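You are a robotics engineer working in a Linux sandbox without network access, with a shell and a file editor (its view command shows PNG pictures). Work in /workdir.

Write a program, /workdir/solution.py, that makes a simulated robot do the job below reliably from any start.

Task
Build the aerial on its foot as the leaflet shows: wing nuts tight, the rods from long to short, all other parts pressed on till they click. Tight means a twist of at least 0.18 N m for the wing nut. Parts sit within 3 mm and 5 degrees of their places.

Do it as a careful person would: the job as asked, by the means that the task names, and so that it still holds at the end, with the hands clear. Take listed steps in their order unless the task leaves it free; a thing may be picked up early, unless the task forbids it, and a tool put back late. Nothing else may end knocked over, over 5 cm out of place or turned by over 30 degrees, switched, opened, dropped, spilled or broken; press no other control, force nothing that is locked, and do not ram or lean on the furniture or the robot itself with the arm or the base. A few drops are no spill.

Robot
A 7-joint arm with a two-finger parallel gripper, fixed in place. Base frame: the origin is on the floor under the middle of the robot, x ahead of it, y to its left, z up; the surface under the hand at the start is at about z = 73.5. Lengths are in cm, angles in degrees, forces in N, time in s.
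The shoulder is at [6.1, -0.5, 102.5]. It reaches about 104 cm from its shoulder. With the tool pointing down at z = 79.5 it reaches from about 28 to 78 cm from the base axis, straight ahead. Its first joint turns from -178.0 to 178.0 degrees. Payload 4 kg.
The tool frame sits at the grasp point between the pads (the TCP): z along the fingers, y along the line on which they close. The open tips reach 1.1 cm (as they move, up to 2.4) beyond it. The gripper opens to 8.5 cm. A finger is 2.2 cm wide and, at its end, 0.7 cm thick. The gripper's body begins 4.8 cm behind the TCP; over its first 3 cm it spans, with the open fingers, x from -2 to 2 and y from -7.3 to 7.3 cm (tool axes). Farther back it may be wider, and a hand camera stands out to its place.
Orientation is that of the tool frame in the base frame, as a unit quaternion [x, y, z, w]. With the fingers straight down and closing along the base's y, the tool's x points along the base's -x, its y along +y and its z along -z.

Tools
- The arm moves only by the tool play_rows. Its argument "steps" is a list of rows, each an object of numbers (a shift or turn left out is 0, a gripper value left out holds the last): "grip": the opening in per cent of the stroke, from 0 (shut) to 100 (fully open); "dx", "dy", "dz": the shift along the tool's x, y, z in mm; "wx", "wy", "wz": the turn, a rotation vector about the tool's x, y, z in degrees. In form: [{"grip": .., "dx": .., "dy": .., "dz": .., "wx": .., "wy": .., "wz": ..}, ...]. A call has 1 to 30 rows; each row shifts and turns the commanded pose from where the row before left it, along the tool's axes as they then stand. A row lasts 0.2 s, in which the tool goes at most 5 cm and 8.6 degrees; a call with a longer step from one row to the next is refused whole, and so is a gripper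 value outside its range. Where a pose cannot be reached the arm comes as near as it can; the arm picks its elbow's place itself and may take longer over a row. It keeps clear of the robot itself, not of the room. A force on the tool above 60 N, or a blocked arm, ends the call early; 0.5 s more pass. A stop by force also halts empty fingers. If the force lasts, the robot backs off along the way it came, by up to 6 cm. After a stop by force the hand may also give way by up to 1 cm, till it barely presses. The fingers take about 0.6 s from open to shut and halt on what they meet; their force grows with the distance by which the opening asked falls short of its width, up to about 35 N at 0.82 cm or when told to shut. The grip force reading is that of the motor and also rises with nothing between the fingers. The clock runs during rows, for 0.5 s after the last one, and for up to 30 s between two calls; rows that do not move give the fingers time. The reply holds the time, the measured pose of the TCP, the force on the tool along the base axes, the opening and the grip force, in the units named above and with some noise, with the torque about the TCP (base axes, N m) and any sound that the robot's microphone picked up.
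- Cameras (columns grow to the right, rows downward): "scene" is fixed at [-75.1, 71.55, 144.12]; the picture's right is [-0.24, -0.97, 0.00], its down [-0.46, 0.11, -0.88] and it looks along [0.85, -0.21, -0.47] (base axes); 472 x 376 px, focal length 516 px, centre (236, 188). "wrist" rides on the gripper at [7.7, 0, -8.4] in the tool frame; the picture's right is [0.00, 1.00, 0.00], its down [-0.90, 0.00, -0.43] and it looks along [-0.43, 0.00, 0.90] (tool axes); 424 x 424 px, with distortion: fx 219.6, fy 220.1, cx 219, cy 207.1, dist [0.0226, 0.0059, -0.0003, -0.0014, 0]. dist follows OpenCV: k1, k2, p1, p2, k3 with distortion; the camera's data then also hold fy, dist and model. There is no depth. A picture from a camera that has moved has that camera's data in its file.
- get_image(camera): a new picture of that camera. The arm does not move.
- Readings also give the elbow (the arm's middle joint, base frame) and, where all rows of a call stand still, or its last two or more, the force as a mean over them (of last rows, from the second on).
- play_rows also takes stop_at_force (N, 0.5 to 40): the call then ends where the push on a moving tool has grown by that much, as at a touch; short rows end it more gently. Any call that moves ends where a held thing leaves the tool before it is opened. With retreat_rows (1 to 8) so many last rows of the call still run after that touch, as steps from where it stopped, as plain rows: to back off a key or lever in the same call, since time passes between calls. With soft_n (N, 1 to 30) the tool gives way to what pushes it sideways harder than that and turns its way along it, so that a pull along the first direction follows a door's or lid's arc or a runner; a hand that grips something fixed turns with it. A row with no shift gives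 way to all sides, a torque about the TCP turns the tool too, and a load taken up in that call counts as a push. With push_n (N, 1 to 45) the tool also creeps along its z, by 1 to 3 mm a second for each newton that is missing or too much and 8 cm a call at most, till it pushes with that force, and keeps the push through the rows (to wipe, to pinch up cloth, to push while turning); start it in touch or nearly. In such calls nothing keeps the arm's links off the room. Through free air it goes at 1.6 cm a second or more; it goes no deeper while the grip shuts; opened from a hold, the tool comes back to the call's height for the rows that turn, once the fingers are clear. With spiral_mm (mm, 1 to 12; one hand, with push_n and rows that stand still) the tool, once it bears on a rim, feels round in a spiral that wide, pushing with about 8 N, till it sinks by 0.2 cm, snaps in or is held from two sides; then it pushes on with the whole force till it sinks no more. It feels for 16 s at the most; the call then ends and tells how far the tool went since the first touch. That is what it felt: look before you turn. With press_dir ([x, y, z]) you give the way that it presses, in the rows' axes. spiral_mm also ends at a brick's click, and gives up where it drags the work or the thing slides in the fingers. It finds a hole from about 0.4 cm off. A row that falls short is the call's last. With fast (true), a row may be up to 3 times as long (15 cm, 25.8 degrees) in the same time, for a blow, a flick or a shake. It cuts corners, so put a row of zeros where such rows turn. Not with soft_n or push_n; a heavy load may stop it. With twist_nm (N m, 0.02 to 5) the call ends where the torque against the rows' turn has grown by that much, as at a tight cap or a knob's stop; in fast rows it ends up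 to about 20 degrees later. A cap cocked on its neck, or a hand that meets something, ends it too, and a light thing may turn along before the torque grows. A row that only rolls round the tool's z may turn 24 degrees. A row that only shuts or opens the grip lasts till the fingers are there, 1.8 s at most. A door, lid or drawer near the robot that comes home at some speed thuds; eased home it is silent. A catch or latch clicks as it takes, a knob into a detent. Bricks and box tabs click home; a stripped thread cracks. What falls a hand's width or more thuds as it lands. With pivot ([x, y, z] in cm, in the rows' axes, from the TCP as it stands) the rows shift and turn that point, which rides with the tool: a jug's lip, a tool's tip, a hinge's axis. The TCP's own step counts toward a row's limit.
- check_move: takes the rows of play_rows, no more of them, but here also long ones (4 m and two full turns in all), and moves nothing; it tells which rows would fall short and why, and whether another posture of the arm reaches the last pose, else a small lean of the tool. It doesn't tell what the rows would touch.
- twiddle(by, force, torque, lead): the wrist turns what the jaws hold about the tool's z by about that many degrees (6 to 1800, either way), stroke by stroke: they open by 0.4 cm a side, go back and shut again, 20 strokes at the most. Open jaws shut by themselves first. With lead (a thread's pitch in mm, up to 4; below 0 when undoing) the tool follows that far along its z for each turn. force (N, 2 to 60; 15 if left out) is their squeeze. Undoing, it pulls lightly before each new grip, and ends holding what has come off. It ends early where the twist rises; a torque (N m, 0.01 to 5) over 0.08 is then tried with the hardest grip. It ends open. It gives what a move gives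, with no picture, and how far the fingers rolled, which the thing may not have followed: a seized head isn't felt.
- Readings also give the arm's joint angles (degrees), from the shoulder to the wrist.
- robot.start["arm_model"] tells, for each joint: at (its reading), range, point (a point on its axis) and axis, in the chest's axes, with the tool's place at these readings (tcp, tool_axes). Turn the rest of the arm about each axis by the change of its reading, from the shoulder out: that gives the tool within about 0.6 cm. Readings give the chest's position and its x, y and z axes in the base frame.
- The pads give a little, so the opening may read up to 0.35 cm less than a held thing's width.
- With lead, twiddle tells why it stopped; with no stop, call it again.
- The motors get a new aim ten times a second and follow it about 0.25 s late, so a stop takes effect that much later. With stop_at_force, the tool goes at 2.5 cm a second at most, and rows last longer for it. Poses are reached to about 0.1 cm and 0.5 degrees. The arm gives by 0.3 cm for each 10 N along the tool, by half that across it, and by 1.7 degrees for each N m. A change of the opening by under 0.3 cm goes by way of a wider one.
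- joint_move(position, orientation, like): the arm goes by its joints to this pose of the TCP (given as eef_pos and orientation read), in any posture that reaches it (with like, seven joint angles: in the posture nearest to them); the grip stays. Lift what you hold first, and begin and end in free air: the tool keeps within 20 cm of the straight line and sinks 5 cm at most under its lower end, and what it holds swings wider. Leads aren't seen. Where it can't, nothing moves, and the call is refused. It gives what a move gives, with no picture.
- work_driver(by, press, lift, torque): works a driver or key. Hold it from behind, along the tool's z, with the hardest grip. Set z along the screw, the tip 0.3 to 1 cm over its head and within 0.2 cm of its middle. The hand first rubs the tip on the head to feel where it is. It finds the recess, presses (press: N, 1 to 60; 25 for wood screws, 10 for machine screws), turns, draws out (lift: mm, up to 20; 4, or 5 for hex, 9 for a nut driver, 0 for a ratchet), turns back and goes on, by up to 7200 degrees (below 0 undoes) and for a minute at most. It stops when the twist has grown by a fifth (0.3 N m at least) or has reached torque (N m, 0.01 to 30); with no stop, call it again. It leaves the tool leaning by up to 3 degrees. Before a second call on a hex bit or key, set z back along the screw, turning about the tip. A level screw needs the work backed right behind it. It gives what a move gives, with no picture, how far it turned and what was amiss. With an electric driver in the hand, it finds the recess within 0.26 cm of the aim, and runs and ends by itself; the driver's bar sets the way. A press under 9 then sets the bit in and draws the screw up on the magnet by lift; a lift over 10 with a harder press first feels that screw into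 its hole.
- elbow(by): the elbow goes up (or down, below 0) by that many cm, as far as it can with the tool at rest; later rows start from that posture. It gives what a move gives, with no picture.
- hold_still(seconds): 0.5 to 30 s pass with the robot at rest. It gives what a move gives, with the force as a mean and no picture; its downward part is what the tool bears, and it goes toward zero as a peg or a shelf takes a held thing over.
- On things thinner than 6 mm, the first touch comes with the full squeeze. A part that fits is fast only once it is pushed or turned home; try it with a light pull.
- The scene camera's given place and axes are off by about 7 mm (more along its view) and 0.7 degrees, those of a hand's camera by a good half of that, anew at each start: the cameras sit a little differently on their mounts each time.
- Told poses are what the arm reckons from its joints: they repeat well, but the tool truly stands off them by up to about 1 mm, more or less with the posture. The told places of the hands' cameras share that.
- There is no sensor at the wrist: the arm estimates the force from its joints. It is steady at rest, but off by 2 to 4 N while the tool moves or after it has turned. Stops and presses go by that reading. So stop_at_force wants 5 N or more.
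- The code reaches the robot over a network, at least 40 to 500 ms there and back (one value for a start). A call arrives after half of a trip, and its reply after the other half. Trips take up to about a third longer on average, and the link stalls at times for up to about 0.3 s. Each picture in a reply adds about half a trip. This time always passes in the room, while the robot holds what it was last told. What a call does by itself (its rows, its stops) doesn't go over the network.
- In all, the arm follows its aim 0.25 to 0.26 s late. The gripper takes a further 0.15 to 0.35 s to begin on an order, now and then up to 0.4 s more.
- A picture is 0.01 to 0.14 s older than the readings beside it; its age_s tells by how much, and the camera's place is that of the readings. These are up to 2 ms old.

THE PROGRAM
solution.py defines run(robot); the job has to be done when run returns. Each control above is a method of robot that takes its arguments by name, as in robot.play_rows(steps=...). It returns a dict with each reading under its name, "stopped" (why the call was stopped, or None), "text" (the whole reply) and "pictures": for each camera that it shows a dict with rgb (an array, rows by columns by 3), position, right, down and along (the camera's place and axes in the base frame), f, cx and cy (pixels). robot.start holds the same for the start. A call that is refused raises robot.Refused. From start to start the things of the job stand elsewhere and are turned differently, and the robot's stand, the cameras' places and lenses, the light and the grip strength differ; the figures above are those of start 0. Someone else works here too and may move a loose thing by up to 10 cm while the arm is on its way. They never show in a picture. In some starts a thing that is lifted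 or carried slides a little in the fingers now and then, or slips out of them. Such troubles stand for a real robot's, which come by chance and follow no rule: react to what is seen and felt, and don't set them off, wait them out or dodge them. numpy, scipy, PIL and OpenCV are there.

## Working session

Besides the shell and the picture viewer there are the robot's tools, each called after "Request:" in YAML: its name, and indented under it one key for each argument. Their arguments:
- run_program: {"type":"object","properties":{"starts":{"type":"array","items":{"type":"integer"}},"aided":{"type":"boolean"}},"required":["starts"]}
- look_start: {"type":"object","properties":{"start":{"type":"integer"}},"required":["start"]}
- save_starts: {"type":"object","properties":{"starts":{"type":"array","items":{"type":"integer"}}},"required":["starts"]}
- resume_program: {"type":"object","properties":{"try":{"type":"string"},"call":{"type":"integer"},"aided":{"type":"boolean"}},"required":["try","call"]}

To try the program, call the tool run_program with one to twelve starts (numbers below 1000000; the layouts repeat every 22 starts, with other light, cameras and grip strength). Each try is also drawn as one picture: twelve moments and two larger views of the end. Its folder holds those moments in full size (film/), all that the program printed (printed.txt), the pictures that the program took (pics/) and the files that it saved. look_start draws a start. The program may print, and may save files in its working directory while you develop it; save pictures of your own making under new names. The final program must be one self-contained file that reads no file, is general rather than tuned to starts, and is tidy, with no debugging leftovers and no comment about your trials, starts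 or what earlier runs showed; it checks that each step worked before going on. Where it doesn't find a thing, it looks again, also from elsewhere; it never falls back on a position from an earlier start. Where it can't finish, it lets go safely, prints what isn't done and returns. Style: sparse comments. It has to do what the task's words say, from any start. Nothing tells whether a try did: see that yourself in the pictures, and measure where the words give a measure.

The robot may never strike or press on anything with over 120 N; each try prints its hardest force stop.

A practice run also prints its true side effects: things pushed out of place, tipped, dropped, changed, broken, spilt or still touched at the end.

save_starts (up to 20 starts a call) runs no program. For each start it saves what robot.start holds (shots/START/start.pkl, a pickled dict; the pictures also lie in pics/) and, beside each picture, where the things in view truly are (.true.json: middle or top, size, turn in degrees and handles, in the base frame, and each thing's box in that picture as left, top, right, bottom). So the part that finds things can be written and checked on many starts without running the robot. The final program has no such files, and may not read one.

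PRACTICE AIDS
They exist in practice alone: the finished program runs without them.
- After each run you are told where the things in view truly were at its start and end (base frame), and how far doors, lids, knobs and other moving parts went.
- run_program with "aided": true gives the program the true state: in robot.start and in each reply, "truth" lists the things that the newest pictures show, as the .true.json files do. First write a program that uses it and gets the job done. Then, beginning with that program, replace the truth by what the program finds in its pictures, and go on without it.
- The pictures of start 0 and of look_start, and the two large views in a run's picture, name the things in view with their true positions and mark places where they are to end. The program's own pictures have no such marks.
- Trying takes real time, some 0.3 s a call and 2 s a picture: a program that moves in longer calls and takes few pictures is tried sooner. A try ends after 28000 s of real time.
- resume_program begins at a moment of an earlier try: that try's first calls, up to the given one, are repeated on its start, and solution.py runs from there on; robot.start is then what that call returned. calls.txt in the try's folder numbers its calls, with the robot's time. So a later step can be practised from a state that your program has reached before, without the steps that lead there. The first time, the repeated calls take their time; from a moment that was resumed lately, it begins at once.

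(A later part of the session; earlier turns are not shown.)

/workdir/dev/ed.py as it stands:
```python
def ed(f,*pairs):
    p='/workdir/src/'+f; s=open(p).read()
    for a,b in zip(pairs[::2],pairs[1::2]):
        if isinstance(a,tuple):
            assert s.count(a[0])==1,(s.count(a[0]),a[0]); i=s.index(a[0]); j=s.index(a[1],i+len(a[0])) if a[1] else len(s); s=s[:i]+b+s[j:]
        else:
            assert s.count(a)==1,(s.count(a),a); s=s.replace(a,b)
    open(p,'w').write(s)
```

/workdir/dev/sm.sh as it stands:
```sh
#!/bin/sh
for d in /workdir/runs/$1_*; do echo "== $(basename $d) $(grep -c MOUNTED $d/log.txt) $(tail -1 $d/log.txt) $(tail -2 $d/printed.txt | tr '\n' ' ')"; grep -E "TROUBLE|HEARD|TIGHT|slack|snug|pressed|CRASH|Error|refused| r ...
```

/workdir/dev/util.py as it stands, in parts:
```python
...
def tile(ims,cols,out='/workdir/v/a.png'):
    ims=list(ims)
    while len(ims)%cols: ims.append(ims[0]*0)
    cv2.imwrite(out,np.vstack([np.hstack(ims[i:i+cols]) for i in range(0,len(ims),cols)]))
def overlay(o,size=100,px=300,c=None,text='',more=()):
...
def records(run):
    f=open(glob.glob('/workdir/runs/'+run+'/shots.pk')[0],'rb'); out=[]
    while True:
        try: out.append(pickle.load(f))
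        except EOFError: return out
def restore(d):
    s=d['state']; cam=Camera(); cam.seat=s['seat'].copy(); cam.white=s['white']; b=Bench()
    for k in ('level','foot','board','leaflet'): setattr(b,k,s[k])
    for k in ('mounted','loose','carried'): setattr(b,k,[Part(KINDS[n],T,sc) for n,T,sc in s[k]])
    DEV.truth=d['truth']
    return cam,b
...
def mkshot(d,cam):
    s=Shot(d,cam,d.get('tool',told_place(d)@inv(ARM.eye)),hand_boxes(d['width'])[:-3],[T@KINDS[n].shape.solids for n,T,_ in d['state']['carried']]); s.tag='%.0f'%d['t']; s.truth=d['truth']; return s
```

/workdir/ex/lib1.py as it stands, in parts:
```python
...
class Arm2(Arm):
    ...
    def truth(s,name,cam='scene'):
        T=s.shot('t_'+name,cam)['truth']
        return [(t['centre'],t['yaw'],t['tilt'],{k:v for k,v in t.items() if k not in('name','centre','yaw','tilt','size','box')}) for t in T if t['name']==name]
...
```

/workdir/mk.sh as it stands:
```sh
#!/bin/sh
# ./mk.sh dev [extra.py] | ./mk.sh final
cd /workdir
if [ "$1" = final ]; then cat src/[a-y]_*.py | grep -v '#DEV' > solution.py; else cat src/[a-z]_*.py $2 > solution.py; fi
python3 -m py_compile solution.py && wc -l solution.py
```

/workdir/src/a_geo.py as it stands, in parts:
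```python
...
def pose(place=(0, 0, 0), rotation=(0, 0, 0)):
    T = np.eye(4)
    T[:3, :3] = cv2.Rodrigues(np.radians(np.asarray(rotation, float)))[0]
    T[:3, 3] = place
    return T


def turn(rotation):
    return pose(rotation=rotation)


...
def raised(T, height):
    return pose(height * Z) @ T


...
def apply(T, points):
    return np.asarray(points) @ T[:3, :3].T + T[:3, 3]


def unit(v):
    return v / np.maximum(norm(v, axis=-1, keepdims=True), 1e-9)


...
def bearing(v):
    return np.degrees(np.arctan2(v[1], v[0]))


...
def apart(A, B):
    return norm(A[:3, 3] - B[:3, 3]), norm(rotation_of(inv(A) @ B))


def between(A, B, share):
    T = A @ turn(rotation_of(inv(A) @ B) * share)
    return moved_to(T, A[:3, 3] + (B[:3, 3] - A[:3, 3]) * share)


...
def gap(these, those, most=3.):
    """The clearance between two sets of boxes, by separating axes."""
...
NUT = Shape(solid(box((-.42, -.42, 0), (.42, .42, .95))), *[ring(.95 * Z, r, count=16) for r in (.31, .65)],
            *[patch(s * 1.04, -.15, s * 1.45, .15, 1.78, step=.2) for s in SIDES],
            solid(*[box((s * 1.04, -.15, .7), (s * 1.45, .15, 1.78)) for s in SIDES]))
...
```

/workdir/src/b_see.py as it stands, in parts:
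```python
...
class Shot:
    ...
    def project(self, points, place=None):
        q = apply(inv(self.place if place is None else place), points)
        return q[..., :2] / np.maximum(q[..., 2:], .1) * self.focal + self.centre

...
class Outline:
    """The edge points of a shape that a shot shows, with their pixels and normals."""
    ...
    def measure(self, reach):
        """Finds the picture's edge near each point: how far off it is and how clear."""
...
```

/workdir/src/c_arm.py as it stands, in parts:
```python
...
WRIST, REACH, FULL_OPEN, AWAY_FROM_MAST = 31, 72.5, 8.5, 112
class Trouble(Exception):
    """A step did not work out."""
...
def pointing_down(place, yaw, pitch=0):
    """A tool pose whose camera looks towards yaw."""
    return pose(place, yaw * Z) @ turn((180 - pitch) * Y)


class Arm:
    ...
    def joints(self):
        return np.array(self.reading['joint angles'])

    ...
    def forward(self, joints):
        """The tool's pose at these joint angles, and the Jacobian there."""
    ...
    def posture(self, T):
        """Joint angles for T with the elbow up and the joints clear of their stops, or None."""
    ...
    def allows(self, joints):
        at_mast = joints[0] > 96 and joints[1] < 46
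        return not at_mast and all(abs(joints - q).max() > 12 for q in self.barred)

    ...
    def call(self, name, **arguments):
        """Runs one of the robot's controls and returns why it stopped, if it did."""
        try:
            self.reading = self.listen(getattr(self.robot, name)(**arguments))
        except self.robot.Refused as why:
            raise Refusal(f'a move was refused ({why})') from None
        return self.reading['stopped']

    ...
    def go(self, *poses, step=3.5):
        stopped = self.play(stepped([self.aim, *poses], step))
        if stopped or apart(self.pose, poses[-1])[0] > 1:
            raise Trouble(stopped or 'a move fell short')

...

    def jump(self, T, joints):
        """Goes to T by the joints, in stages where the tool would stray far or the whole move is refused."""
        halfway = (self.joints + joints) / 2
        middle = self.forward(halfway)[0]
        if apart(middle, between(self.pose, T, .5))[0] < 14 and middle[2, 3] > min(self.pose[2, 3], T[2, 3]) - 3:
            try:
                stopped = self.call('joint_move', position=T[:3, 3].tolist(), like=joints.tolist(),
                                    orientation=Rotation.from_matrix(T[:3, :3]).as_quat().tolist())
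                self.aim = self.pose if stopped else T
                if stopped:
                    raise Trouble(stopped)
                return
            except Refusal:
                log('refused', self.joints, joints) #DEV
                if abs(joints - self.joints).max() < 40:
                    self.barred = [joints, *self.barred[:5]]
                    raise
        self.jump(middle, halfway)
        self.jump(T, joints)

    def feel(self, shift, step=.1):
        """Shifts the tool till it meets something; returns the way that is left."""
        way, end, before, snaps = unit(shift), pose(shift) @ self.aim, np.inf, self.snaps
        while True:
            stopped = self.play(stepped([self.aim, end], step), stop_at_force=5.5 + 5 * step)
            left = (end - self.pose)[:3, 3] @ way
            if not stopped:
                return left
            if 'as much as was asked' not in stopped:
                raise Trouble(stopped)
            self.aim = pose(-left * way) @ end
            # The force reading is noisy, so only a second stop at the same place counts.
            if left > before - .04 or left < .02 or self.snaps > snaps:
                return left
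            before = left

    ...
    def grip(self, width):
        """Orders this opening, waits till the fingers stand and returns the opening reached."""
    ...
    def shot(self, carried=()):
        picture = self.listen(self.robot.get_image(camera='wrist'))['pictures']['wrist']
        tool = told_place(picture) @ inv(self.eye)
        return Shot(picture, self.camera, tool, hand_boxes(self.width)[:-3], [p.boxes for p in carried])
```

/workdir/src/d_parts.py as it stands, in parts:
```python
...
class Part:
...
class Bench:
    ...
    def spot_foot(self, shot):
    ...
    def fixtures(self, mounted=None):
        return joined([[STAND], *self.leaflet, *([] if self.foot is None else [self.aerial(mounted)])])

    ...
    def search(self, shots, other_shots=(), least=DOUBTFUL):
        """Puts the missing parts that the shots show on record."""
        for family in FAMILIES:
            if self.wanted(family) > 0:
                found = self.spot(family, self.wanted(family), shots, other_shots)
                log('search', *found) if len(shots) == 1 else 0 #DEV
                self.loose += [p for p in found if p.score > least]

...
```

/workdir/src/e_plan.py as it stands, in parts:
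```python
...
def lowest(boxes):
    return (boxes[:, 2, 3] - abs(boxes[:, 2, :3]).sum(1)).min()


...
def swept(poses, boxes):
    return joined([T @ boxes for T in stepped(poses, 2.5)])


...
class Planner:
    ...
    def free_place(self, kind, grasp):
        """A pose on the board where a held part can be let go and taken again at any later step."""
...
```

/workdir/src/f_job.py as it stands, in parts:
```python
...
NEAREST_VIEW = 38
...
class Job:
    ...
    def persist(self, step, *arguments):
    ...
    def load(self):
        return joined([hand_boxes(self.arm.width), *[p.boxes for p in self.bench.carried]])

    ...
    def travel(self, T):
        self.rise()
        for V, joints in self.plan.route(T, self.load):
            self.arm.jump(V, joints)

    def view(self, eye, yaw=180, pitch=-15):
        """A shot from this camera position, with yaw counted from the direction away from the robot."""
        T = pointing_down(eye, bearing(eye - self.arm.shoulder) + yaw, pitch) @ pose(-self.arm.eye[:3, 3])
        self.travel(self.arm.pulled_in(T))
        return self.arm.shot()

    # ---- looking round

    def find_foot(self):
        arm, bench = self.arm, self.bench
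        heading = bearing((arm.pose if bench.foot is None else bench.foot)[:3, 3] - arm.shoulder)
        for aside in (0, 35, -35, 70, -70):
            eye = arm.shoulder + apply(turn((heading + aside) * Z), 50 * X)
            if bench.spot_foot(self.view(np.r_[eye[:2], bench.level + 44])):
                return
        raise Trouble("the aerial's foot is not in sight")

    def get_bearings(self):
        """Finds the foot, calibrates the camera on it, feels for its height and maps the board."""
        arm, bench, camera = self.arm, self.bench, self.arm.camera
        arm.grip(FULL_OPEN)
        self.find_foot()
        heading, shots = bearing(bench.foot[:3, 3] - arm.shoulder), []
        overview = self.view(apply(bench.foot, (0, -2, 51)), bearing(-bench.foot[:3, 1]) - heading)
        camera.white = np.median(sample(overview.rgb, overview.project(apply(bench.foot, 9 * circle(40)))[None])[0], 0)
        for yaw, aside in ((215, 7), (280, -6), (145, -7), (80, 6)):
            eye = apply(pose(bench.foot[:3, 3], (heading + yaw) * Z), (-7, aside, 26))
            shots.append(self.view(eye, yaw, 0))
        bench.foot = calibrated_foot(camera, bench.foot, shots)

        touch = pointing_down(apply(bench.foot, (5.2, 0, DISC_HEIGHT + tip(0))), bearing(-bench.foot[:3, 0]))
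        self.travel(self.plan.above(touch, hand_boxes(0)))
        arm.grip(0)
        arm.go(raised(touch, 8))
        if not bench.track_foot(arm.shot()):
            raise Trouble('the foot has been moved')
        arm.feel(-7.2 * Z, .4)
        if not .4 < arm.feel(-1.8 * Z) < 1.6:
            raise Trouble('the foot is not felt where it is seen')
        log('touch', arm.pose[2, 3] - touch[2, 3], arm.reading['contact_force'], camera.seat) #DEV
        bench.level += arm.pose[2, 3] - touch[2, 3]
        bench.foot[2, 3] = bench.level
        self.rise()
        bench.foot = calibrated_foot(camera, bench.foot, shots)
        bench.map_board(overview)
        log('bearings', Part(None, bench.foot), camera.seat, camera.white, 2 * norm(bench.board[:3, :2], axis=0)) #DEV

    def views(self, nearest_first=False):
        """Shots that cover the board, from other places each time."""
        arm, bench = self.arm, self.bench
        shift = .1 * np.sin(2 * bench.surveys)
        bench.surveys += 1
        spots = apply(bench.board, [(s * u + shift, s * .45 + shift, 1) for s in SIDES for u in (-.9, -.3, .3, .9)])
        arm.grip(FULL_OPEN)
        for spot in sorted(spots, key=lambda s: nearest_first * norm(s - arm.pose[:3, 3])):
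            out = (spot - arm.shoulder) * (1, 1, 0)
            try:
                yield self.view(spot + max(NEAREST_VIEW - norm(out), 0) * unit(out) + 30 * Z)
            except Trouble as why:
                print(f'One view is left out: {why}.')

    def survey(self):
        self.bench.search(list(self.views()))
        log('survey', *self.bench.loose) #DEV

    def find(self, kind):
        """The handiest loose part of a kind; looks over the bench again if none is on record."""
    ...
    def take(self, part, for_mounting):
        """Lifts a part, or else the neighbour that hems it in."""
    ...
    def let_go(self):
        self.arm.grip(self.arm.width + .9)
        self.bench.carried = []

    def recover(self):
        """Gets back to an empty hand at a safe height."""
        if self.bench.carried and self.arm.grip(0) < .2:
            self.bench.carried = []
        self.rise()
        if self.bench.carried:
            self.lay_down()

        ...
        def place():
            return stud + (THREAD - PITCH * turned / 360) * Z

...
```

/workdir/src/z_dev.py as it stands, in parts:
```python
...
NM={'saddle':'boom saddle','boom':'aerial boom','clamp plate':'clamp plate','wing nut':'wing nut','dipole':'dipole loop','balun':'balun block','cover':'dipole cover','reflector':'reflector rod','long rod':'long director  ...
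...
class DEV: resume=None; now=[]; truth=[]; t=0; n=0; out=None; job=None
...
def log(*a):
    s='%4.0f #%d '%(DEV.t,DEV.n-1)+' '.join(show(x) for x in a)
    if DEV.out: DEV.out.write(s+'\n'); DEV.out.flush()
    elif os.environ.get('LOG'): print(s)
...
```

```bash
cd /workdir; dev/sm.sh 022 | grep -v "no wing nut is" | cut -c1-140 | head -90
```

```text
== 022_start2 4  702 #111 END cpu 76.82 MB 245 Not mounted: wing nut, dipole, reflector, balun, cover, long rod, long rod, medium rod, mediu
 321 #43 HEARD thud
 321 #43 TROUBLE the held thing left the tool; the commanded pose is now the measured one
== 022_start4 16 1252 #136 END cpu 36.01 MB 246 Not mounted: nothing. Wing nuts tight: 2 of 2. Clicks missing: 1. 
 640 #51 TIGHT 16 [1.10 1.00 1.00 1.20 1.00 1.50 .10 8.20 8.10 8.20 10 12 13 16] 1.92
 676 #52 TIGHT 17 [5.30 5.30 9.20 8.40 9.10 9.20 9.10 8.30 10 11 11 12 12 16] 1.89
 693 #54 TROUBLE the fingers missed the dipole
 696 #55 TROUBLE the dipole is not where it was seen
 831 #78 pressed cover 0.15 [0.4, 0.6, 0.8] 1
 839 #79 pressed dipole 1.56 [-0.5, -0.6, 1.2] 1
 851 #80 pressed reflector 0.10 [-0.4, 0.1, 2.0] 1
 867 #81 HEARD pop
 897 #85 pressed balun 0.07 [0.4, -1.2, 1.6] 1
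 909 #86 pressed dipole 0.06 [-2.4, -1.6, 0.8] 1
 920 #87 pressed reflector 0.10 [-0.8, -0.9, 2.2] 1
== 022_start5 4  680 #111 END cpu 45.76 MB 246 Not mounted: wing nut, dipole, reflector, balun, cover, long rod, long rod, medium rod, mediu
 120 #21 TROUBLE the fingers missed the cover
 124 #22 TROUBLE the cover is not where it was seen
 166 #27 HEARD thud
 166 #27 TROUBLE the held thing left the tool; the commanded pose is now the measured one
 216 #33 HEARD thud
 216 #33 TROUBLE the held thing left the tool; the commanded pose is now the measured one
 495 #55 HEARD thud
 495 #55 TROUBLE the held thing left the tool; the commanded pose is now the measured one
== 022_start6 0    8 #-1 END cpu 0.43 MB 87 Not mounted: saddle, boom, clamp plate, wing nut, wing nut, dipole, reflector, balun, cover, lon
   1 #-1 refused [94 16 -.80 84 .20 80 85] [95 8.04 .00 93 -.07 64 .26]
   1 #-1 refused [94 16 -.80 84 .20 80 85] [95 12 -.40 88 .06 72 42]
   1 #-1 refused [94 16 -.80 84 .20 80 85] [95 14 -.60 86 .13 76 64]
   1 #-1 TROUBLE a move was refused (it found no way there; nothing moved)
   2 #-1 refused [94 16 -.80 84 .20 80 85] [95 8.04 .00 93 -.07 64 .26]
   2 #-1 refused [94 16 -.80 84 .20 80 85] [95 12 -.40 88 .06 72 42]
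   2 #-1 refused [94 16 -.80 84 .20 80 85] [95 14 -.60 86 .13 76 64]
   2 #-1 TROUBLE a move was refused (it found no way there; nothing moved)
   3 #-1 refused [94 16 -.80 84 .20 80 85] [95 8.04 .00 93 -.07 64 .26]
   3 #-1 refused [94 16 -.80 84 .20 80 85] [95 12 -.40 88 .06 72 42]
   3 #-1 refused [94 16 -.80 84 .20 80 85] [95 14 -.60 86 .13 76 64]
   3 #-1 TROUBLE a move was refused (it found no way there; nothing moved)
   4 #-1 refused [94 16 -.80 84 .20 80 85] [95 8.04 .00 93 -.07 64 .26]
   4 #-1 refused [94 16 -.80 84 .20 80 85] [95 12 -.40 88 .06 72 42]
   4 #-1 refused [94 16 -.80 84 .20 80 85] [95 14 -.60 86 .13 76 64]
   4 #-1 TROUBLE a move was refused (it found no way there; nothing moved)
   5 #-1 refused [94 16 -.80 84 .20 80 85] [95 8.04 .00 93 -.07 64 .26]
   5 #-1 refused [94 16 -.80 84 .20 80 85] [95 12 -.40 88 .06 72 42]
   5 #-1 refused [94 16 -.80 84 .20 80 85] [95 14 -.60 86 .13 76 64]
   5 #-1 TROUBLE a move was refused (it found no way there; nothing moved)
   6 #-1 refused [94 16 -.80 84 .20 80 85] [95 8.04 .00 93 -.07 64 .26]
   6 #-1 refused [94 16 -.80 84 .20 80 85] [95 12 -.40 88 .06 72 42]
   6 #-1 refused [94 16 -.80 84 .20 80 85] [95 14 -.60 86 .13 76 64]
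   6 #-1 TROUBLE a move was refused (it found no way there; nothing moved)
   7 #-1 refused [94 16 -.80 84 .20 80 85] [95 8.04 .00 93 -.07 64 .26]
   7 #-1 refused [94 16 -.80 84 .20 80 85] [95 12 -.40 88 .06 72 42]
   7 #-1 refused [94 16 -.80 84 .20 80 85] [95 14 -.60 86 .13 76 64]
   7 #-1 TROUBLE a move was refused (it found no way there; nothing moved)
   8 #-1 refused [94 16 -.80 84 .20 80 85] [95 8.04 .00 93 -.07 64 .26]
   8 #-1 refused [94 16 -.80 84 .20 80 85] [95 12 -.40 88 .06 72 42]
   8 #-1 refused [94 16 -.80 84 .20 80 85] [95 14 -.60 86 .13 76 64]
   8 #-1 TROUBLE a move was refused (it found no way there; nothing moved)
== 022_start7 16 1388 #165 END cpu 46.01 MB 247 Not mounted: nothing. Wing nuts tight: 2 of 2. Clicks missing: 1. 
  94 #16 TROUBLE the fingers missed the saddle
  97 #17 TROUBLE the saddle is not where it was seen
 673 #59 TIGHT 17 [1.10 .50 1.70 1.40 1.40 3.00 3.70 5.60 6.80 10 10 11 13 18] 1.89
 706 #60 TIGHT 16 [5.80 6.60 6.20 6.20 9.90 9.40 10 10 10 11 12 12 13 14] 1.89
 748 #65 TROUBLE stopped in row 5: the held thing left the tool; the commanded pose is now the measured one
 768 #68 TROUBLE stopped in row 5: the held thing left the tool; the commanded pose is now the measured one
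 936 #95 TROUBLE the seat of the cover is not seen
 952 #98 pressed cover 0.16 [-0.1, 0.2, 0.5] 1
 960 #99 pressed dipole 1.59 [-0.5, -0.5, 1.0] 1
 970 #100 pressed reflector 0.06 [0.3, -0.4, 0.8] 1
 973 #101 TROUBLE the seat of the cover is not seen
 989 #104 pressed cover 0.16 [-0.4, 0.2, 0.7] 1
 996 #105 pressed dipole 1.56 [-0.3, -0.4, 1.2] 1
1008 #106 pressed reflector 0.10 [0.4, -0.2, 0.8] 1
1019 #107 HEARD pop, pop
1050 #111 pressed balun 0.06 [1.0, -0.5, 1.1] 1
1061 #112 pressed dipole 0.09 [-0.4, -0.8, 0.3] 1
1072 #113 pressed reflector 0.10 [-0.8, -0.6, 0.6] 1
== 022_start9 16 1230 #136 END cpu 34.08 MB 243 Not mounted: nothing. Wing nuts tight: 2 of 2. Clicks missing: 1. 
 430 #44 TROUBLE the fingers missed the wing nut
 433 #45 TROUBLE the wing nut is not where it was seen
 624 #51 TIGHT 14 [.00 .70 1.80 1.10 1.00 .50 1.50 1.70 1.80 6.30 7.50 13 14 17] 1.99
 668 #52 TIGHT 20 [4.20 4.60 4.80 6.00 6.20 7.20 9.10 9.40 10 9.80 10 13 14 18] 2.11
 835 #78 pressed cover 0.15 [0.1, 0.2, 1.1] 1
 843 #79 pressed dipole 1.55 [0.0, -0.3, 0.6] 1
 854 #80 pressed reflector 0.10 [-0.4, -0.8, 0.3] 1
 863 #81 HEARD pop
 869 #81 HEARD pop
 896 #85 pressed balun 0.06 [0.8, 1.6, 3.1] 1
 907 #86 pressed dipole 0.05 [-0.2, -0.3, 0.9] 1
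 919 #87 pressed reflector 0.07 [-0.6, -1.1, 1.2] 1
```

```bash
cd /workdir && grep -B7 -A2 "held thing" runs/022_start2/log.txt | cut -c1-150; echo; grep -B4 -A1 "held thing" runs/022_start2/calls.log | cut -c1-220; echo; grep -E "take <wing|TROUBLE the held|laid <wing" runs/022_start5/log.txt | cut -c1-150;  grep -B3 "held thing" runs/022_start5/calls.log | sed -E 's/ F \[.*\] w/ w/' | cut -c1-150
```

```text
 301 #40 down 0.06 [0.0, -0.5, 0.7] 0
 304 #41 sits clamp plate 0.61 0.95 [-.05 .02 -.00 -.00 .00 -.22]
 304 #41 MOUNTED <clamp  1.00 (46.4,29.5) t0 e-0.03,0.01,0.06 y0>
 307 #42 confirm <wing n 0.83 (64.7,24.2) t0 e-0.01,0.09,0.01 y1> <wing n 0.80 (64.7,24.2) t0 e0.01,0.09,0.01 y-1>
 310 #43 confirm <wing n 0.80 (64.7,24.2) t0 e0.01,0.09,0.01 y-1> <wing n 0.78 (64.7,24.2) t0 e0.01,0.07,0.01 y-1>
 310 #43 take <wing n 0.78 (64.7,24.2) t0 e0.01,0.07,0.01 y-1> mount 2.95 5.35 0.00 [22 56 -1.40 58 1.40 66 32]
 321 #43 HEARD thud
 321 #43 TROUBLE the held thing left the tool; the commanded pose is now the measured one
 325 #44 search
 325 #44 confirm <wing n 0.73 (38.0,55.8) t0 e-0.05,0.03,0.01 y1> <wing n 0.81 (38.0,55.8) t0 e-0.06,0.00,0.01 y-0>

312.0 play_rows 1   [64.73, 24.16, 80.05] F [1.3, -1.0, 0.0] T [-0.05, 0.33, -0.17] w 5.4 0.0 j [22, 57, -2, 59, 2, 63, 32]   
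314.3 play_rows 7  {'stop_at_force': 7.5} [64.66, 24.13, 77.36] F [-1.3, 1.0, 0.1] T [-0.11, 0.01, 0.2] w 5.4 0.1 j [22, 59, -2, 60, 2, 60, 32]   
316.2 play_rows 1 0.0  [64.69, 24.15, 77.4] F [-1.4, 1.5, 0.5] T [-0.23, 0.01, 0.06] w 2.96 33.7 j [22, 59, -2, 60, 2, 60, 32]   
318.1 play_rows 5   [64.71, 24.16, 91.84] F [-2.5, 1.3, -1.5] T [-0.14, -0.32, 0.13] w 2.96 33.9 j [22, 51, 0, 50, 0, 79, 32]   
321.2 joint_move 0   [52.71, 27.81, 92.11] F [-1.4, 1.8, -1.2] T [-0.31, -0.18, 0.06] w 0.0 26.8 j [30, 38, -1, 77, 1, 66, 74] thud the held thing left the tool; the commanded pose is now the measured o 
322.2 play_rows 1 0.0  [52.77, 27.75, 92.17] F [-2.6, 1.4, -1.9] T [-0.26, -0.28, 0.03] w 0.0 27.4 j [30, 38, -1, 77, 1, 66, 74]   

 166 #27 TROUBLE the held thing left the tool; the commanded pose is now the measured one
 216 #33 TROUBLE the held thing left the tool; the commanded pose is now the measured one
 345 #51 take <wing n 0.74 (32.9,20.1) t0 e0.08,-0.02,0.04 y-1> mount 2.95 5.35 0.00 [38 25 2.20 125 -2.10 30 -48]
 483 #55 take <wing n 0.74 (78.3,20.5) t0 e0.04,-0.03,0.04 y-1> move 2.95 5.35 20.00 [25 67 1.40 36 18 69 -73]
 495 #55 TROUBLE the held thing left the tool; the commanded pose is now the measured one
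160.7 play_rows 7  {'stop_at_force': 7.5} [64.04, 14.78, 78.08] w 4.24 0.1 j [14, 54, 0, 71, 0, 55, 30]   
162.4 play_rows 1 0.0  [64.04, 14.78, 78.08] w 1.8 32.5 j [14, 54, 0, 71, 0, 55, 30]   
164.0 play_rows 5   [63.95, 14.77, 92.59] w 1.8 33.2 j [14, 45, -1, 61, 0, 74, 30]   
166.4 joint_move 0   [59.43, 0.39, 92.61] w 0.0 25.9 j [0, 36, 0, 78, 0, 66, 15] thud the held thing left the tool; the commanded pose is now the meas
167.2 play_rows 1 0.0  [59.44, 0.4, 92.61] w 0.0 26.9 j [0, 36, 0, 78, 0, 66, 15]  stopped in row 1: the held thing left the tool; the commanded pose 
--
210.1 play_rows 7  {'stop_at_force': 7.5} [39.6, 23.62, 77.32] w 3.88 0.0 j [36, 38, 1, 113, -1, 29, -79]   
211.5 play_rows 1 0.0  [39.6, 23.62, 77.34] w 1.48 32.8 j [36, 38, 1, 113, -1, 29, -79]   
213.3 play_rows 5   [39.57, 23.69, 91.86] w 1.48 32.1 j [36, 22, 2, 104, -1, 54, -79]   
215.8 joint_move 0   [48.69, 34.36, 91.76] w 0.0 26.4 j [40, 38, 2, 76, -1, 66, -83] thud the held thing left the tool; the commanded pose is now the 
--
486.7 play_rows 7  {'stop_at_force': 7.5} [77.9, 20.88, 77.31] w 5.32 0.0 j [24, 72, 2, 36, 18, 65, -72]   
488.4 play_rows 1 0.0  [77.91, 20.9, 77.36] w 2.96 32.9 j [24, 72, 2, 36, 18, 65, -72]   
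490.1 play_rows 5   [74.1, 24.33, 91.77] w 2.96 33.1 j [28, 60, 2, 34, 17, 79, -72]   
494.8 joint_move 0   [44.9, 14.92, 91.84] w 0.0 26.8 j [37, 21, 2, 111, 26, 48, -98] thud the held thing left the tool; the commanded pose is now the 
```

```bash
cd /workdir && cat > dev/n3.py <<'E'
exec(open('/workdir/dev/util.py').read())
ims=[]
for run,n0 in (('022_start2',44),('022_start5',56)):
    R=records(run); L=[]
    for n,d in enumerate(R[n0:],n0):
        for t in d['truth']:
            if t['name']=='wing nut' and t['tilt']>3: L.append((norm(np.array(t['centre'])-d['position']),n,t))
    print(run,len(L),sorted(L,key=first)[0] if L else '')
    for _,n,t in sorted(L,key=first)[:4]:
        cam,b=restore(R[n]); s=mkshot(R[n],cam); o=Outline(NUT,pose((0,0,0)),s).measure(2)
        ims.append(overlay(o,70,280,c=s.project(np.array(t['centre'])),text=str(n)))
tile(ims,4)
E
python3 dev/n3.py
```

```text
022_start2 41 (np.float64(29.58453312121048), 58, {'name': 'wing nut', 'centre': [52.9, 23.5, 75.2], 'size': [3.0, 1.5, 1.8], 'yaw': 164.0, 'tilt': 96, 'foot_top_z': [74.0, 76.4]})
022_start5 56 (np.float64(29.406164319747646), 90, {'name': 'wing nut', 'centre': [48.0, 15.8, 75.2], 'size': [3.0, 1.5, 1.8], 'yaw': -110.0, 'tilt': 96, 'foot_top_z': [74.0, 76.4]})
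```

View /workdir/v/a.png

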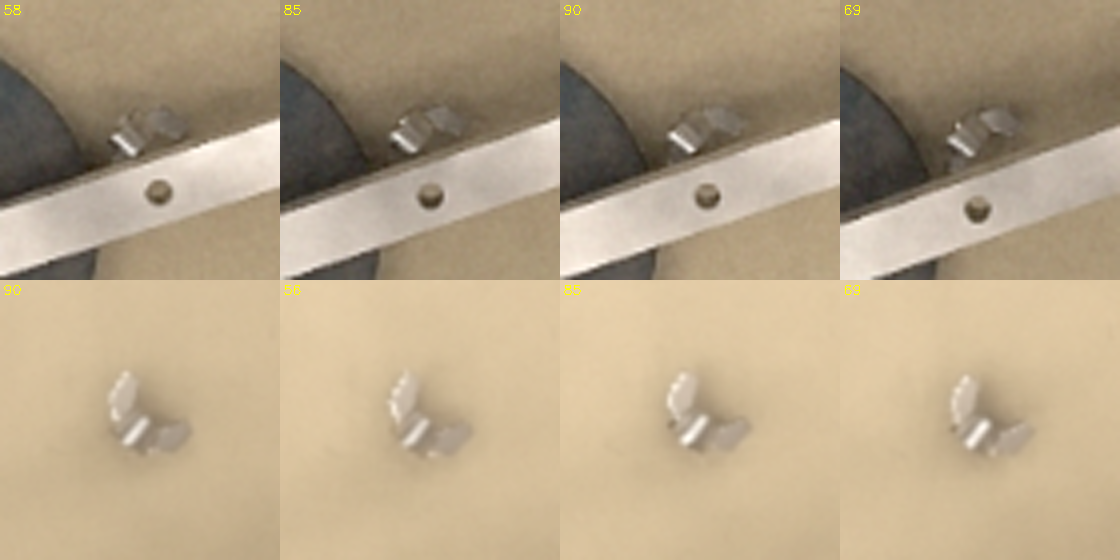

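```bash
cd /workdir && ls runs/022_start6 runs/022_start6/film | head -30; head -3 runs/022_start6/calls.log | cut -c1-170; python3 - <<'E'
import pickle,glob,numpy as np
for s in sorted(glob.glob('shots/*/start.pkl'),key=lambda p:int(p.split('/')[1])):
    d=pickle.load(open(s,'rb')); print(s.split('/')[1],np.round(d['eef_pos']).astype(int).tolist(),np.round(d['joint angles']).astype(int).tolist(),end='; ')
E
```

```text
runs/022_start6:
calls.log
calls.txt
film
film.png
log.txt
pics
printed.txt
solution.py
start.pk

runs/022_start6/film:
00_0s.png
01_0s.png
02_0s.png
03_5s.png
04_5s.png
05_5s.png
06_5s.png
07_5s.png
08_5s.png
09_8s.png
10_8s.png
11_8s.png
1.2 play_rows 1 100.0  [2.08, 42.17, 106.8] F [-0.2, 0.7, 0.4] T [-0.05, -0.04, 0.03] w 8.53 0.1 j [94, 16, -1, 84, 0, 80, 85]   
2.2 play_rows 1 100.0  [2.08, 42.17, 106.79] F [-0.3, 0.5, 0.5] T [0.01, -0.06, 0.06] w 8.53 0.0 j [94, 16, -1, 84, 0, 80, 85]   
3.2 play_rows 1 100.0  [2.08, 42.17, 106.79] F [-0.2, 0.4, 1.1] T [0.02, -0.03, 0.07] w 8.53 0.1 j [94, 16, -1, 84, 0, 80, 85]   
0 [48, 24, 105] [15, 27, -25, 73, 11, 82, 141]; 1 [46, -1, 103] [127, -51, 76, 96, 50, 97, 130]; 2 [19, 39, 107] [71, 14, 0, 85, 0, 80, 108]; 3 [20, 32, 110] [66, 5, 0, 91, 0, 84, 114]; 4 [45, -9, 104] [16, 15, 38, 94, -10, 74, -156]; 5 [33, 32, 102] [49, 17, -2, 92, 1, 72, 129]; 6 [2, 42, 107] [94, 16, -1, 84, 0, 80, 85]; 7 [49, 10, 105] [-25, 31, -63, 81, 27, 84, 142]; 8 [44, 30, 100] [28, 27, -16, 81, 7, 73, 136]; 9 [22, 40, 100] [66, 19, -3, 91, 1, 70, 111]; 10 [20, 41, 107] [71, 17, 0, 80, 0, 82, 109]; 11 [46, 26, 108] [24, 24, -16, 72, 6, 86, 141]; 12 [47, 28, 104] [24, 27, -17, 74, 8, 81, 140]; 13 [31, 34, 102] [52, 17, -2, 92, 0, 71, 126]; 14 [26, 35, 103] [59, 15, -1, 93, 0, 72, 120]; 15 [16, 43, 106] [74, 19, -5, 81, 2, 80,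 101]; 16 [26, 38, 100] [61, 19, -1, 92, 0, 69, 118]; 17 [34, 30, 101] [45, 17, -3, 93, 1, 70, 132]; 18 [51, 3, 103] [-35, 34, -67, 83, 31, 83, 148]; 19 [19, 42, 105] [71, 18, -1, 84, 0, 78, 108]; 20 [32, 33, 103] [50, 16, -2, 89, 0, 74, 128]; 21 [54, 9, 100] [-20, 36, -55, 80, 30, 78, 144]; 22 [36, 26, 108] [33, 12, -11, 86, 2, 82, 136]; 23 [46, 30, 105] [32, 26, -9, 72, 4, 82, 140]; 44 [34, 29, 107] [43, 14, -3, 87, 1, 80, 134]; 45 [40, 14, 110] [-22, 14, -56, 86, 12, 86, 145]; 
```

View /workdir/runs/022_start6/film.png

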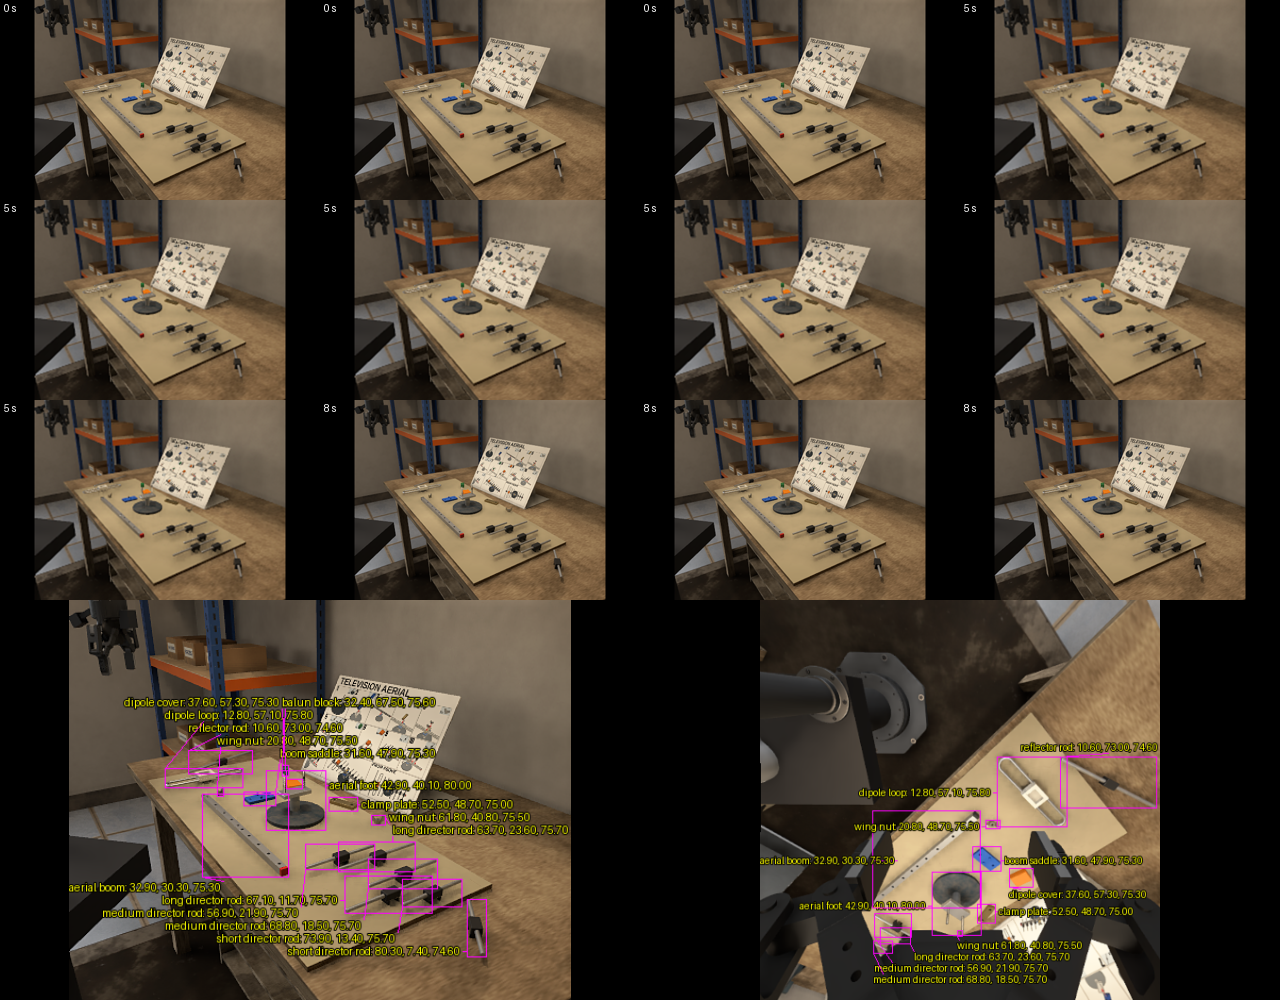

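```bash
cd /workdir && awk '$1>706 && $1<800' runs/022_start7/log.txt | grep -v -E "search *$|track" | cut -c1-170; grep -B3 "held thing" runs/022_start7/calls.log | cut -c1-190
```

```text
 712 #61 confirm <dipole 0.77 (25.4,69.8) t0 e0.01,-0.09,0.00 y-0> <dipole 0.77 (25.4,69.8) t0 e0.01,-0.11,-0.00 y-0>
 716 #62 confirm <dipole 0.77 (25.4,69.8) t0 e0.01,-0.11,-0.00 y-0> <dipole 0.80 (25.4,69.8) t0 e0.00,-0.12,0.00 y-0>
 716 #62 take <dipole 0.80 (25.4,69.8) t0 e0.00,-0.12,0.00 y-0> move 3.60 6.00 9.99 [77 61 .70 48 4.20 62 -28]
 734 #63 laid <dipole 1.00 (47.1,19.6) t0 e2.38,-0.69,-14.60 y0>
 736 #64 confirm <dipole 1.00 (47.1,19.6) t0 e-0.02,0.01,-0.00 y0> <dipole 0.70 (47.1,19.6) t0 e-0.01,-0.04,-0.00 y0>
 740 #65 confirm <dipole 0.70 (47.1,19.6) t0 e-0.01,-0.04,-0.00 y0> <dipole 0.70 (47.1,19.6) t0 e-0.01,-0.05,0.00 y0>
 740 #65 take <dipole 0.70 (47.1,19.6) t0 e-0.01,-0.05,0.00 y0> mount 3.60 6.00 0.00 [25 35 -1.20 102 1.30 42 -42]
 748 #65 TROUBLE stopped in row 5: the held thing left the tool; the commanded pose is now the measured one
 753 #66 search <dipole 0.70 (47.3,20.4) t0 e0.01,-0.07,0.00 y-0>
 756 #67 confirm <dipole 0.70 (47.3,20.4) t0 e0.01,-0.07,0.00 y-0> <dipole 0.71 (47.3,20.4) t0 e-0.02,-0.09,-0.00 y-0>
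 760 #68 confirm <dipole 0.71 (47.3,20.4) t0 e-0.02,-0.09,-0.00 y-0> <dipole 0.69 (47.3,20.4) t0 e-0.03,-0.07,-0.00 y-1>
 760 #68 take <dipole 0.69 (47.3,20.4) t0 e-0.03,-0.07,-0.00 y-1> mount 3.60 6.00 0.00 [27 36 .80 101 -.80 44 -41]
 768 #68 TROUBLE stopped in row 5: the held thing left the tool; the commanded pose is now the measured one
 773 #69 search <dipole 0.57 (46.1,16.9) t87 e-0.08,-0.11,-0.04 y-42 T90>
 778 #70 confirm <dipole 0.57 (46.1,16.9) t87 e-0.08,-0.11,-0.04 y-42 T90> <dipole 0.54 (46.2,17.0) t90 e-0.04,-0.02,-0.05 y58 T90>
 783 #71 confirm <dipole 0.54 (46.2,17.0) t90 e-0.04,-0.02,-0.05 y58 T90> <dipole 0.55 (46.2,17.0) t90 e-0.03,-0.01,-0.05 y71 T90>
 783 #71 take <dipole 0.55 (46.2,17.0) t90 e-0.03,-0.01,-0.05 y71 T90> move 0.60 3.00 36.00 [-13 36 -5.90 118 -60 38 45]
741.4 play_rows 1   [47.06, 19.58, 80.48] F [-0.7, 1.6, 1.2] T [0.05, 0.13, -0.04] w 5.99 0.2 j [25, 38, -1, 104, 1, 39, -42]   
743.4 play_rows 7  {'stop_at_force': 7.5} [47.12, 19.54, 77.79] F [0.2, 0.0, 1.7] T [-0.12, 0.07, -0.07] w 5.99 0.1 j [25, 41, -1, 104, 1, 35, -42]   
745.3 play_rows 1 0.0  [47.09, 19.55, 77.9] F [1.4, -0.6, -1.3] T [-0.1, 0.21, 0.09] w 3.59 35.3 j [25, 40, -1, 104, 1, 35, -42]   
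747.6 play_rows 5   [47.07, 19.53, 92.35] F [0.0, 0.1, -2.5] T [-0.11, -0.03, -0.03] w 0.0 28.8 j [24, 27, -1, 95, 1, 58, -41]  stopped in row 5: the held thing left the tool; the commanded 
--
761.7 play_rows 1   [47.28, 20.42, 80.49] F [1.2, -0.1, 0.0] T [-0.01, 0.13, 0.09] w 6.03 0.1 j [27, 38, 1, 102, -1, 40, -41]   
763.7 play_rows 7  {'stop_at_force': 7.5} [47.28, 20.41, 77.88] F [0.3, -1.2, 0.3] T [0.31, -0.32, 0.01] w 6.03 0.1 j [27, 41, 1, 103, -1, 36, -41]   
765.4 play_rows 1 0.0  [47.3, 20.41, 77.92] F [0.9, -1.3, -0.7] T [0.27, 0.02, 0.02] w 3.59 35.6 j [27, 41, 1, 103, -1, 36, -41]   
767.6 play_rows 5   [47.27, 20.42, 92.45] F [0.1, -1.4, -1.4] T [0.25, -0.04, -0.19] w 0.0 28.6 j [26, 27, 0, 95, 0, 58, -42]  stopped in row 5: the held thing left the tool; the commanded p
```

```bash
cd /workdir && python3 - <<'E'
exec(open('dev/ed.py').read())
ed('c_arm.py',
"at_mast = joints[0] > 96 and joints[1] < 46","at_mast = joints[1] < 46 and joints[0] > 84 + .3 * joints[1]",
("    def jump(self","    def feel("),
'''    def jump(self, T, joints):
        """Goes to T by the joints, in stages where the tool would stray far, and by rows where that is refused."""
        halfway = (self.joints + joints) / 2
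        middle = self.forward(halfway)[0]
        if apart(middle, between(self.pose, T, .5))[0] > 14 or middle[2, 3] < min(self.pose[2, 3], T[2, 3]) - 3:
            self.jump(middle, halfway)
            return self.jump(T, joints)
        try:
            stopped = self.call('joint_move', position=T[:3, 3].tolist(), like=joints.tolist(),
                                orientation=Rotation.from_matrix(T[:3, :3]).as_quat().tolist())
        except Refusal:
            log('refused', self.joints, joints) #DEV
            self.barred = [joints, *self.barred[:5]]
            return self.go(*[self.forward(q)[0] for q in np.linspace(self.joints, joints, 8)[1:-1]], T)
        self.aim = self.pose if stopped else T
        if stopped:
            raise Trouble(stopped)

''')
ed('f_job.py',
"""    # ---- looking round
""","""    def tour(self, eyes):
        for eye in eyes:
            try:
                yield self.view(eye)
            except Trouble as why:
                print(f'One view is left out: {why}.')

    # ---- looking round
""",
("        for aside in (0, 35, -35, 70, -70):","    def get_bearings"),
"""        under_shoulder = np.r_[arm.shoulder[:2], bench.level]
        eyes = [apply(pose(under_shoulder, (heading + aside) * Z), (50, 0, 44)) for aside in (0, -35, 35, -70, 70)]
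        if not any(bench.spot_foot(shot) for shot in self.tour(eyes)):
            raise Trouble("the aerial's foot is not in sight")

""",
("        for spot in sorted(spots, key=lambda s: nearest_first","    def survey"),
"""        out = (spots - arm.shoulder) * (1, 1, 0)
        eyes = spots + np.maximum(NEAREST_VIEW - norm(out, axis=1), 0)[:, None] * unit(out) + 30 * Z
        return self.tour(sorted(eyes, key=lambda eye: nearest_first * norm(eye - arm.pose[:3, 3])))

""")
E
cat > ex/x6.py <<'E'
def closeups(self,c,yaws=(0,90,180,270)):
    arm=self.arm; arm.grip(FULL_OPEN); head=bearing(c-arm.shoulder)
    for yaw,pitch in [(180,15)]+[(y,-35) for y in yaws]:
        T=pointing_down(c,head+yaw,pitch); ray=unit(np.array([-.25,0,1.]))
        T=T@pose(-arm.eye[:3,3]-11*ray); T=raised(T,max(0,self.bench.level+2.8-lowest(T@self.load)))
        A=raised(T,12)
        try:
            if gap(swept([A,T],self.load),self.bench.fixtures())<1 or arm.posture(T) is None: continue
            self.travel(A); arm.go(T); arm.shot(); log('CLOSE',c); arm.go(A)
        except Trouble as e: log('skip',e)
def build(self):
    arm,b=self.arm,self.bench
    self.persist(self.get_bearings); self.persist(self.survey)
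    for kind,rot,uv in ((nut,60*Y,(-16,-6)),(cover,-95*Y,(16,-6)),(plate,60*X,(-24,-12)),(balun,-95*Y,(12,-17)),(nut,0*Y,(-12,-17)),(saddle,-95*Y,(-16,2))):
      try:
        self.recover(); self.take(self.find(kind),False)
        c=apply(b.foot,(*uv,0)); c=Part(kind,self.plan.free_place(kind,self.grasp)).middle
        T=pointing_down(c+16*Z,bearing(c-arm.shoulder)+(180 if rot[1]>0 else 0)+(90 if rot[0] else 0)); self.travel(T)
        D=T@turn(rot); arm.go(D); D=raised(D,b.level+4-lowest(D@self.load)); arm.go(D); self.let_go(); arm.go(raised(D,10),T)
        self.view(c+24*Z); t=min((t for t in DEV.truth[:15] if t['name']==NM[kind.name]),key=lambda t:norm(c-t['centre'])); log('DROPPED',t['name'],t['tilt'])
        closeups(self,np.array(t['centre']))
      except Trouble as e: log('TROUBLE',e)
Job.build=build
E
./mk.sh dev ex/x6.py
```

```text
1843 solution.py
```

Request:
run_program:
  starts: [6,9]
  aided: true

```text
start 6: the program ran to its end; ended at 444 s after 205 calls; force stops 0; side effects: none; picture: runs/023_start6/film.png
truly, at the start (base frame, cm): aerial foot middle [42.9, 40.1, 80.0], turned -45.0 degrees; boom saddle middle [31.6, 47.9, 75.3], turned -45.0 degrees; aerial boom middle [32.9, 30.3, 75.3], turned -45.0 degrees; clamp plate middle [52.5, 48.7, 75.0], turned 65.0 degrees; wing nut middle [20.8, 48.7, 75.5], turned 84.0 degrees; wing nut middle [61.8, 40.8, 75.5], turned 6.0 degrees; reflector rod middle [10.6, 73.0, 74.6], turned 155.0 degrees; dipole loop middle [12.8, 57.1, 75.8], turned -45.0 degrees; balun block middle [32.4, 67.5, 75.6], turned -165.0 degrees; dipole cover middle [37.6, 57.3, 75.3], turned 34.0 degrees; long director rod middle [67.1, 11.7, 75.7], turned -45.0 degrees; long director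 rod middle [63.7, 23.6, 75.7], turned -45.0 degrees; medium director rod middle [56.9, 21.9, 75.7], turned -45.0 degrees; medium director rod middle [68.8, 18.5, 75.7], turned -45.0 degrees; short director rod middle [73.9, 13.4, 75.7], turned -45.0 degrees; short director rod middle [80.3, 7.4, 74.6], turned -175.0 degrees
truly, at the end (base frame, cm): aerial foot middle [42.9, 40.1, 80.0], turned -45.0 degrees; boom saddle middle [56.3, 8.2, 75.8], turned 99.0 degrees; aerial boom middle [32.9, 30.3, 75.3], turned -45.0 degrees; clamp plate middle [27.2, 63.8, 75.0], turned 72.0 degrees; wing nut middle [52.3, 7.3, 75.5], turned -81.0 degrees; wing nut middle [61.8, 40.8, 75.5], turned 6.0 degrees; reflector rod middle [10.6, 73.0, 74.6], turned 155.0 degrees; dipole loop middle [12.8, 57.1, 75.8], turned -45.0 degrees; balun block middle [22.3, 61.5, 75.6], turned -20.0 degrees; long director rod middle [67.1, 11.7, 75.7], turned -45.0 degrees; long director rod middle [63.7, 23.6, 75.7], turned -45.0 degrees; medium director rod middle [56.9, 21.9, 75.7], turned -45.0 degrees; medium director rod middle [68.8, 18.5, 75.7], turned -45.0 degrees; short director rod middle [73.9, 13.4, 75.7], turned -45.0 degrees; short director rod middle [80.3, 7.4, 74.6], turned -175.0 degrees; beige work board middle [40.4, 37.6, 74.0], turned -45.0 degrees
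Not mounted: saddle, boom, clamp plate, wing nut, wing nut, dipole, reflector, balun, cover, long rod, long rod, medium rod, medium rod, short rod, short rod.
Wing nuts tight: 0 of 2. Clicks missing: 0.

start 9: the program ran to its end; ended at 275 s after 127 calls; force stops 0; side effects: none; picture: runs/023_start9/film.png
truly, at the start (base frame, cm): aerial foot middle [46.4, 36.6, 80.0], turned -45.0 degrees; boom saddle middle [35.1, 44.3, 75.3], turned -45.0 degrees; aerial boom middle [36.5, 26.7, 75.3], turned -45.0 degrees; clamp plate middle [57.3, 43.2, 75.0], turned -149.0 degrees; wing nut middle [65.3, 38.1, 75.5], turned -39.0 degrees; reflector rod middle [15.5, 66.3, 75.7], turned 129.0 degrees; dipole loop middle [19.9, 62.1, 75.8], turned -49.0 degrees; balun block middle [29.3, 50.6, 75.6], turned -7.0 degrees; dipole cover middle [34.3, 62.3, 75.3], turned 169.0 degrees; long director rod middle [70.8, 25.1, 75.7], turned 43.0 degrees; long director rod middle [81.5, 4.4, 74.6], turned -64.0 degrees; medium director rod middle [60.5, 18.3, 75.7], turned -45.0 degrees; medium director rod middle [73.6, 27.8, 75.7], turned -132.0 degrees; short director rod middle [77.4, 9.9, 75.7], turned -45.0 degrees; short director rod middle [65.5, 13.2, 75.7], turned -45.0 degrees; beige work board middle [44.0, 34.1, 74.0], turned -45.0 degrees
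truly, at the end (base frame, cm): aerial foot middle [46.4, 36.6, 80.0], turned -45.0 degrees; boom saddle middle [35.1, 44.3, 75.3], turned -45.0 degrees; aerial boom middle [36.5, 26.7, 75.3], turned -45.0 degrees; clamp plate middle [62.7, -1.3, 75.0], turned -3.0 degrees; wing nut middle [13.9, 45.9, 75.5], turned -14.0 degrees; wing nut middle [65.3, 38.1, 75.5], turned -39.0 degrees; reflector rod middle [15.5, 66.3, 75.7], turned 129.0 degrees; dipole loop middle [19.9, 62.1, 75.8], turned -49.0 degrees; balun block middle [29.6, 42.5, 75.6], turned -144.0 degrees; dipole cover middle [31.9, 60.4, 75.3], turned -150.0 degrees; long director rod middle [70.8, 25.1, 75.7], turned 43.0 degrees; long director rod middle [81.5, 4.4, 74.6], turned -64.0 degrees; medium director rod middle [60.5, 18.3, 75.7], turned -45.0 degrees; medium director rod middle [73.6, 27.8, 75.7], turned -132.0 degrees; short director rod middle [77.4, 9.9, 75.7], turned -45.0 degrees; short director rod middle [65.5, 13.2, 75.7], turned -45.0 degrees
Not mounted: saddle, boom, clamp plate, wing nut, wing nut, dipole, reflector, balun, cover, long rod, long rod, medium rod, medium rod, short rod, short rod.
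Wing nuts tight: 0 of 2. Clicks missing: 0.
```

```bash
cd /workdir && grep -h -E "DROPPED|TROUBLE|skip|refused" runs/023_*/log.txt | cut -c1-110; cat > dev/v1.py <<'E'
exec(open('/workdir/dev/util.py').read())
import re
ims=[]
for run in ('023_start6','023_start9'):
    R=records(run)
    for l in open(f'/workdir/runs/{run}/log.txt'):
        if 'DROPPED' in l: name=' '.join(l.split()[3:-1])
        if 'CLOSE' in l:
            n=int(re.search(r'#(\d+)',l).group(1)); cam,b=restore(R[n]); s=mkshot(R[n],cam)
            t=min((t for t in s.truth if t['name']==name),key=lambda t:norm(s.place[:3,3]-t['centre']),default=None)
            if t: ims.append(overlay(Outline(NUT,pose(),s).measure(2),90 if 'nut' in name else 130,200,c=s.project(np.array(t['centre'])),text=run[-1]+' '+str(n)))
tile(ims,7)
E
python3 dev/v1.py
```

```text
 102 #17 TROUBLE a move fell short
 129 #20 TROUBLE the fingers missed the cover
 164 #23 DROPPED clamp plate 0
 167 #23 skip the arm finds no free way
 241 #29 DROPPED balun block 0
 318 #36 DROPPED wing nut 0
 401 #42 DROPPED boom saddle 8
 107 #16 TROUBLE a move fell short
 138 #19 TROUBLE the arm finds no free way
 188 #23 DROPPED clamp plate 0
 273 #29 TROUBLE a move fell short
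 274 #29 TROUBLE a move fell short
 275 #29 TROUBLE a move fell short
```

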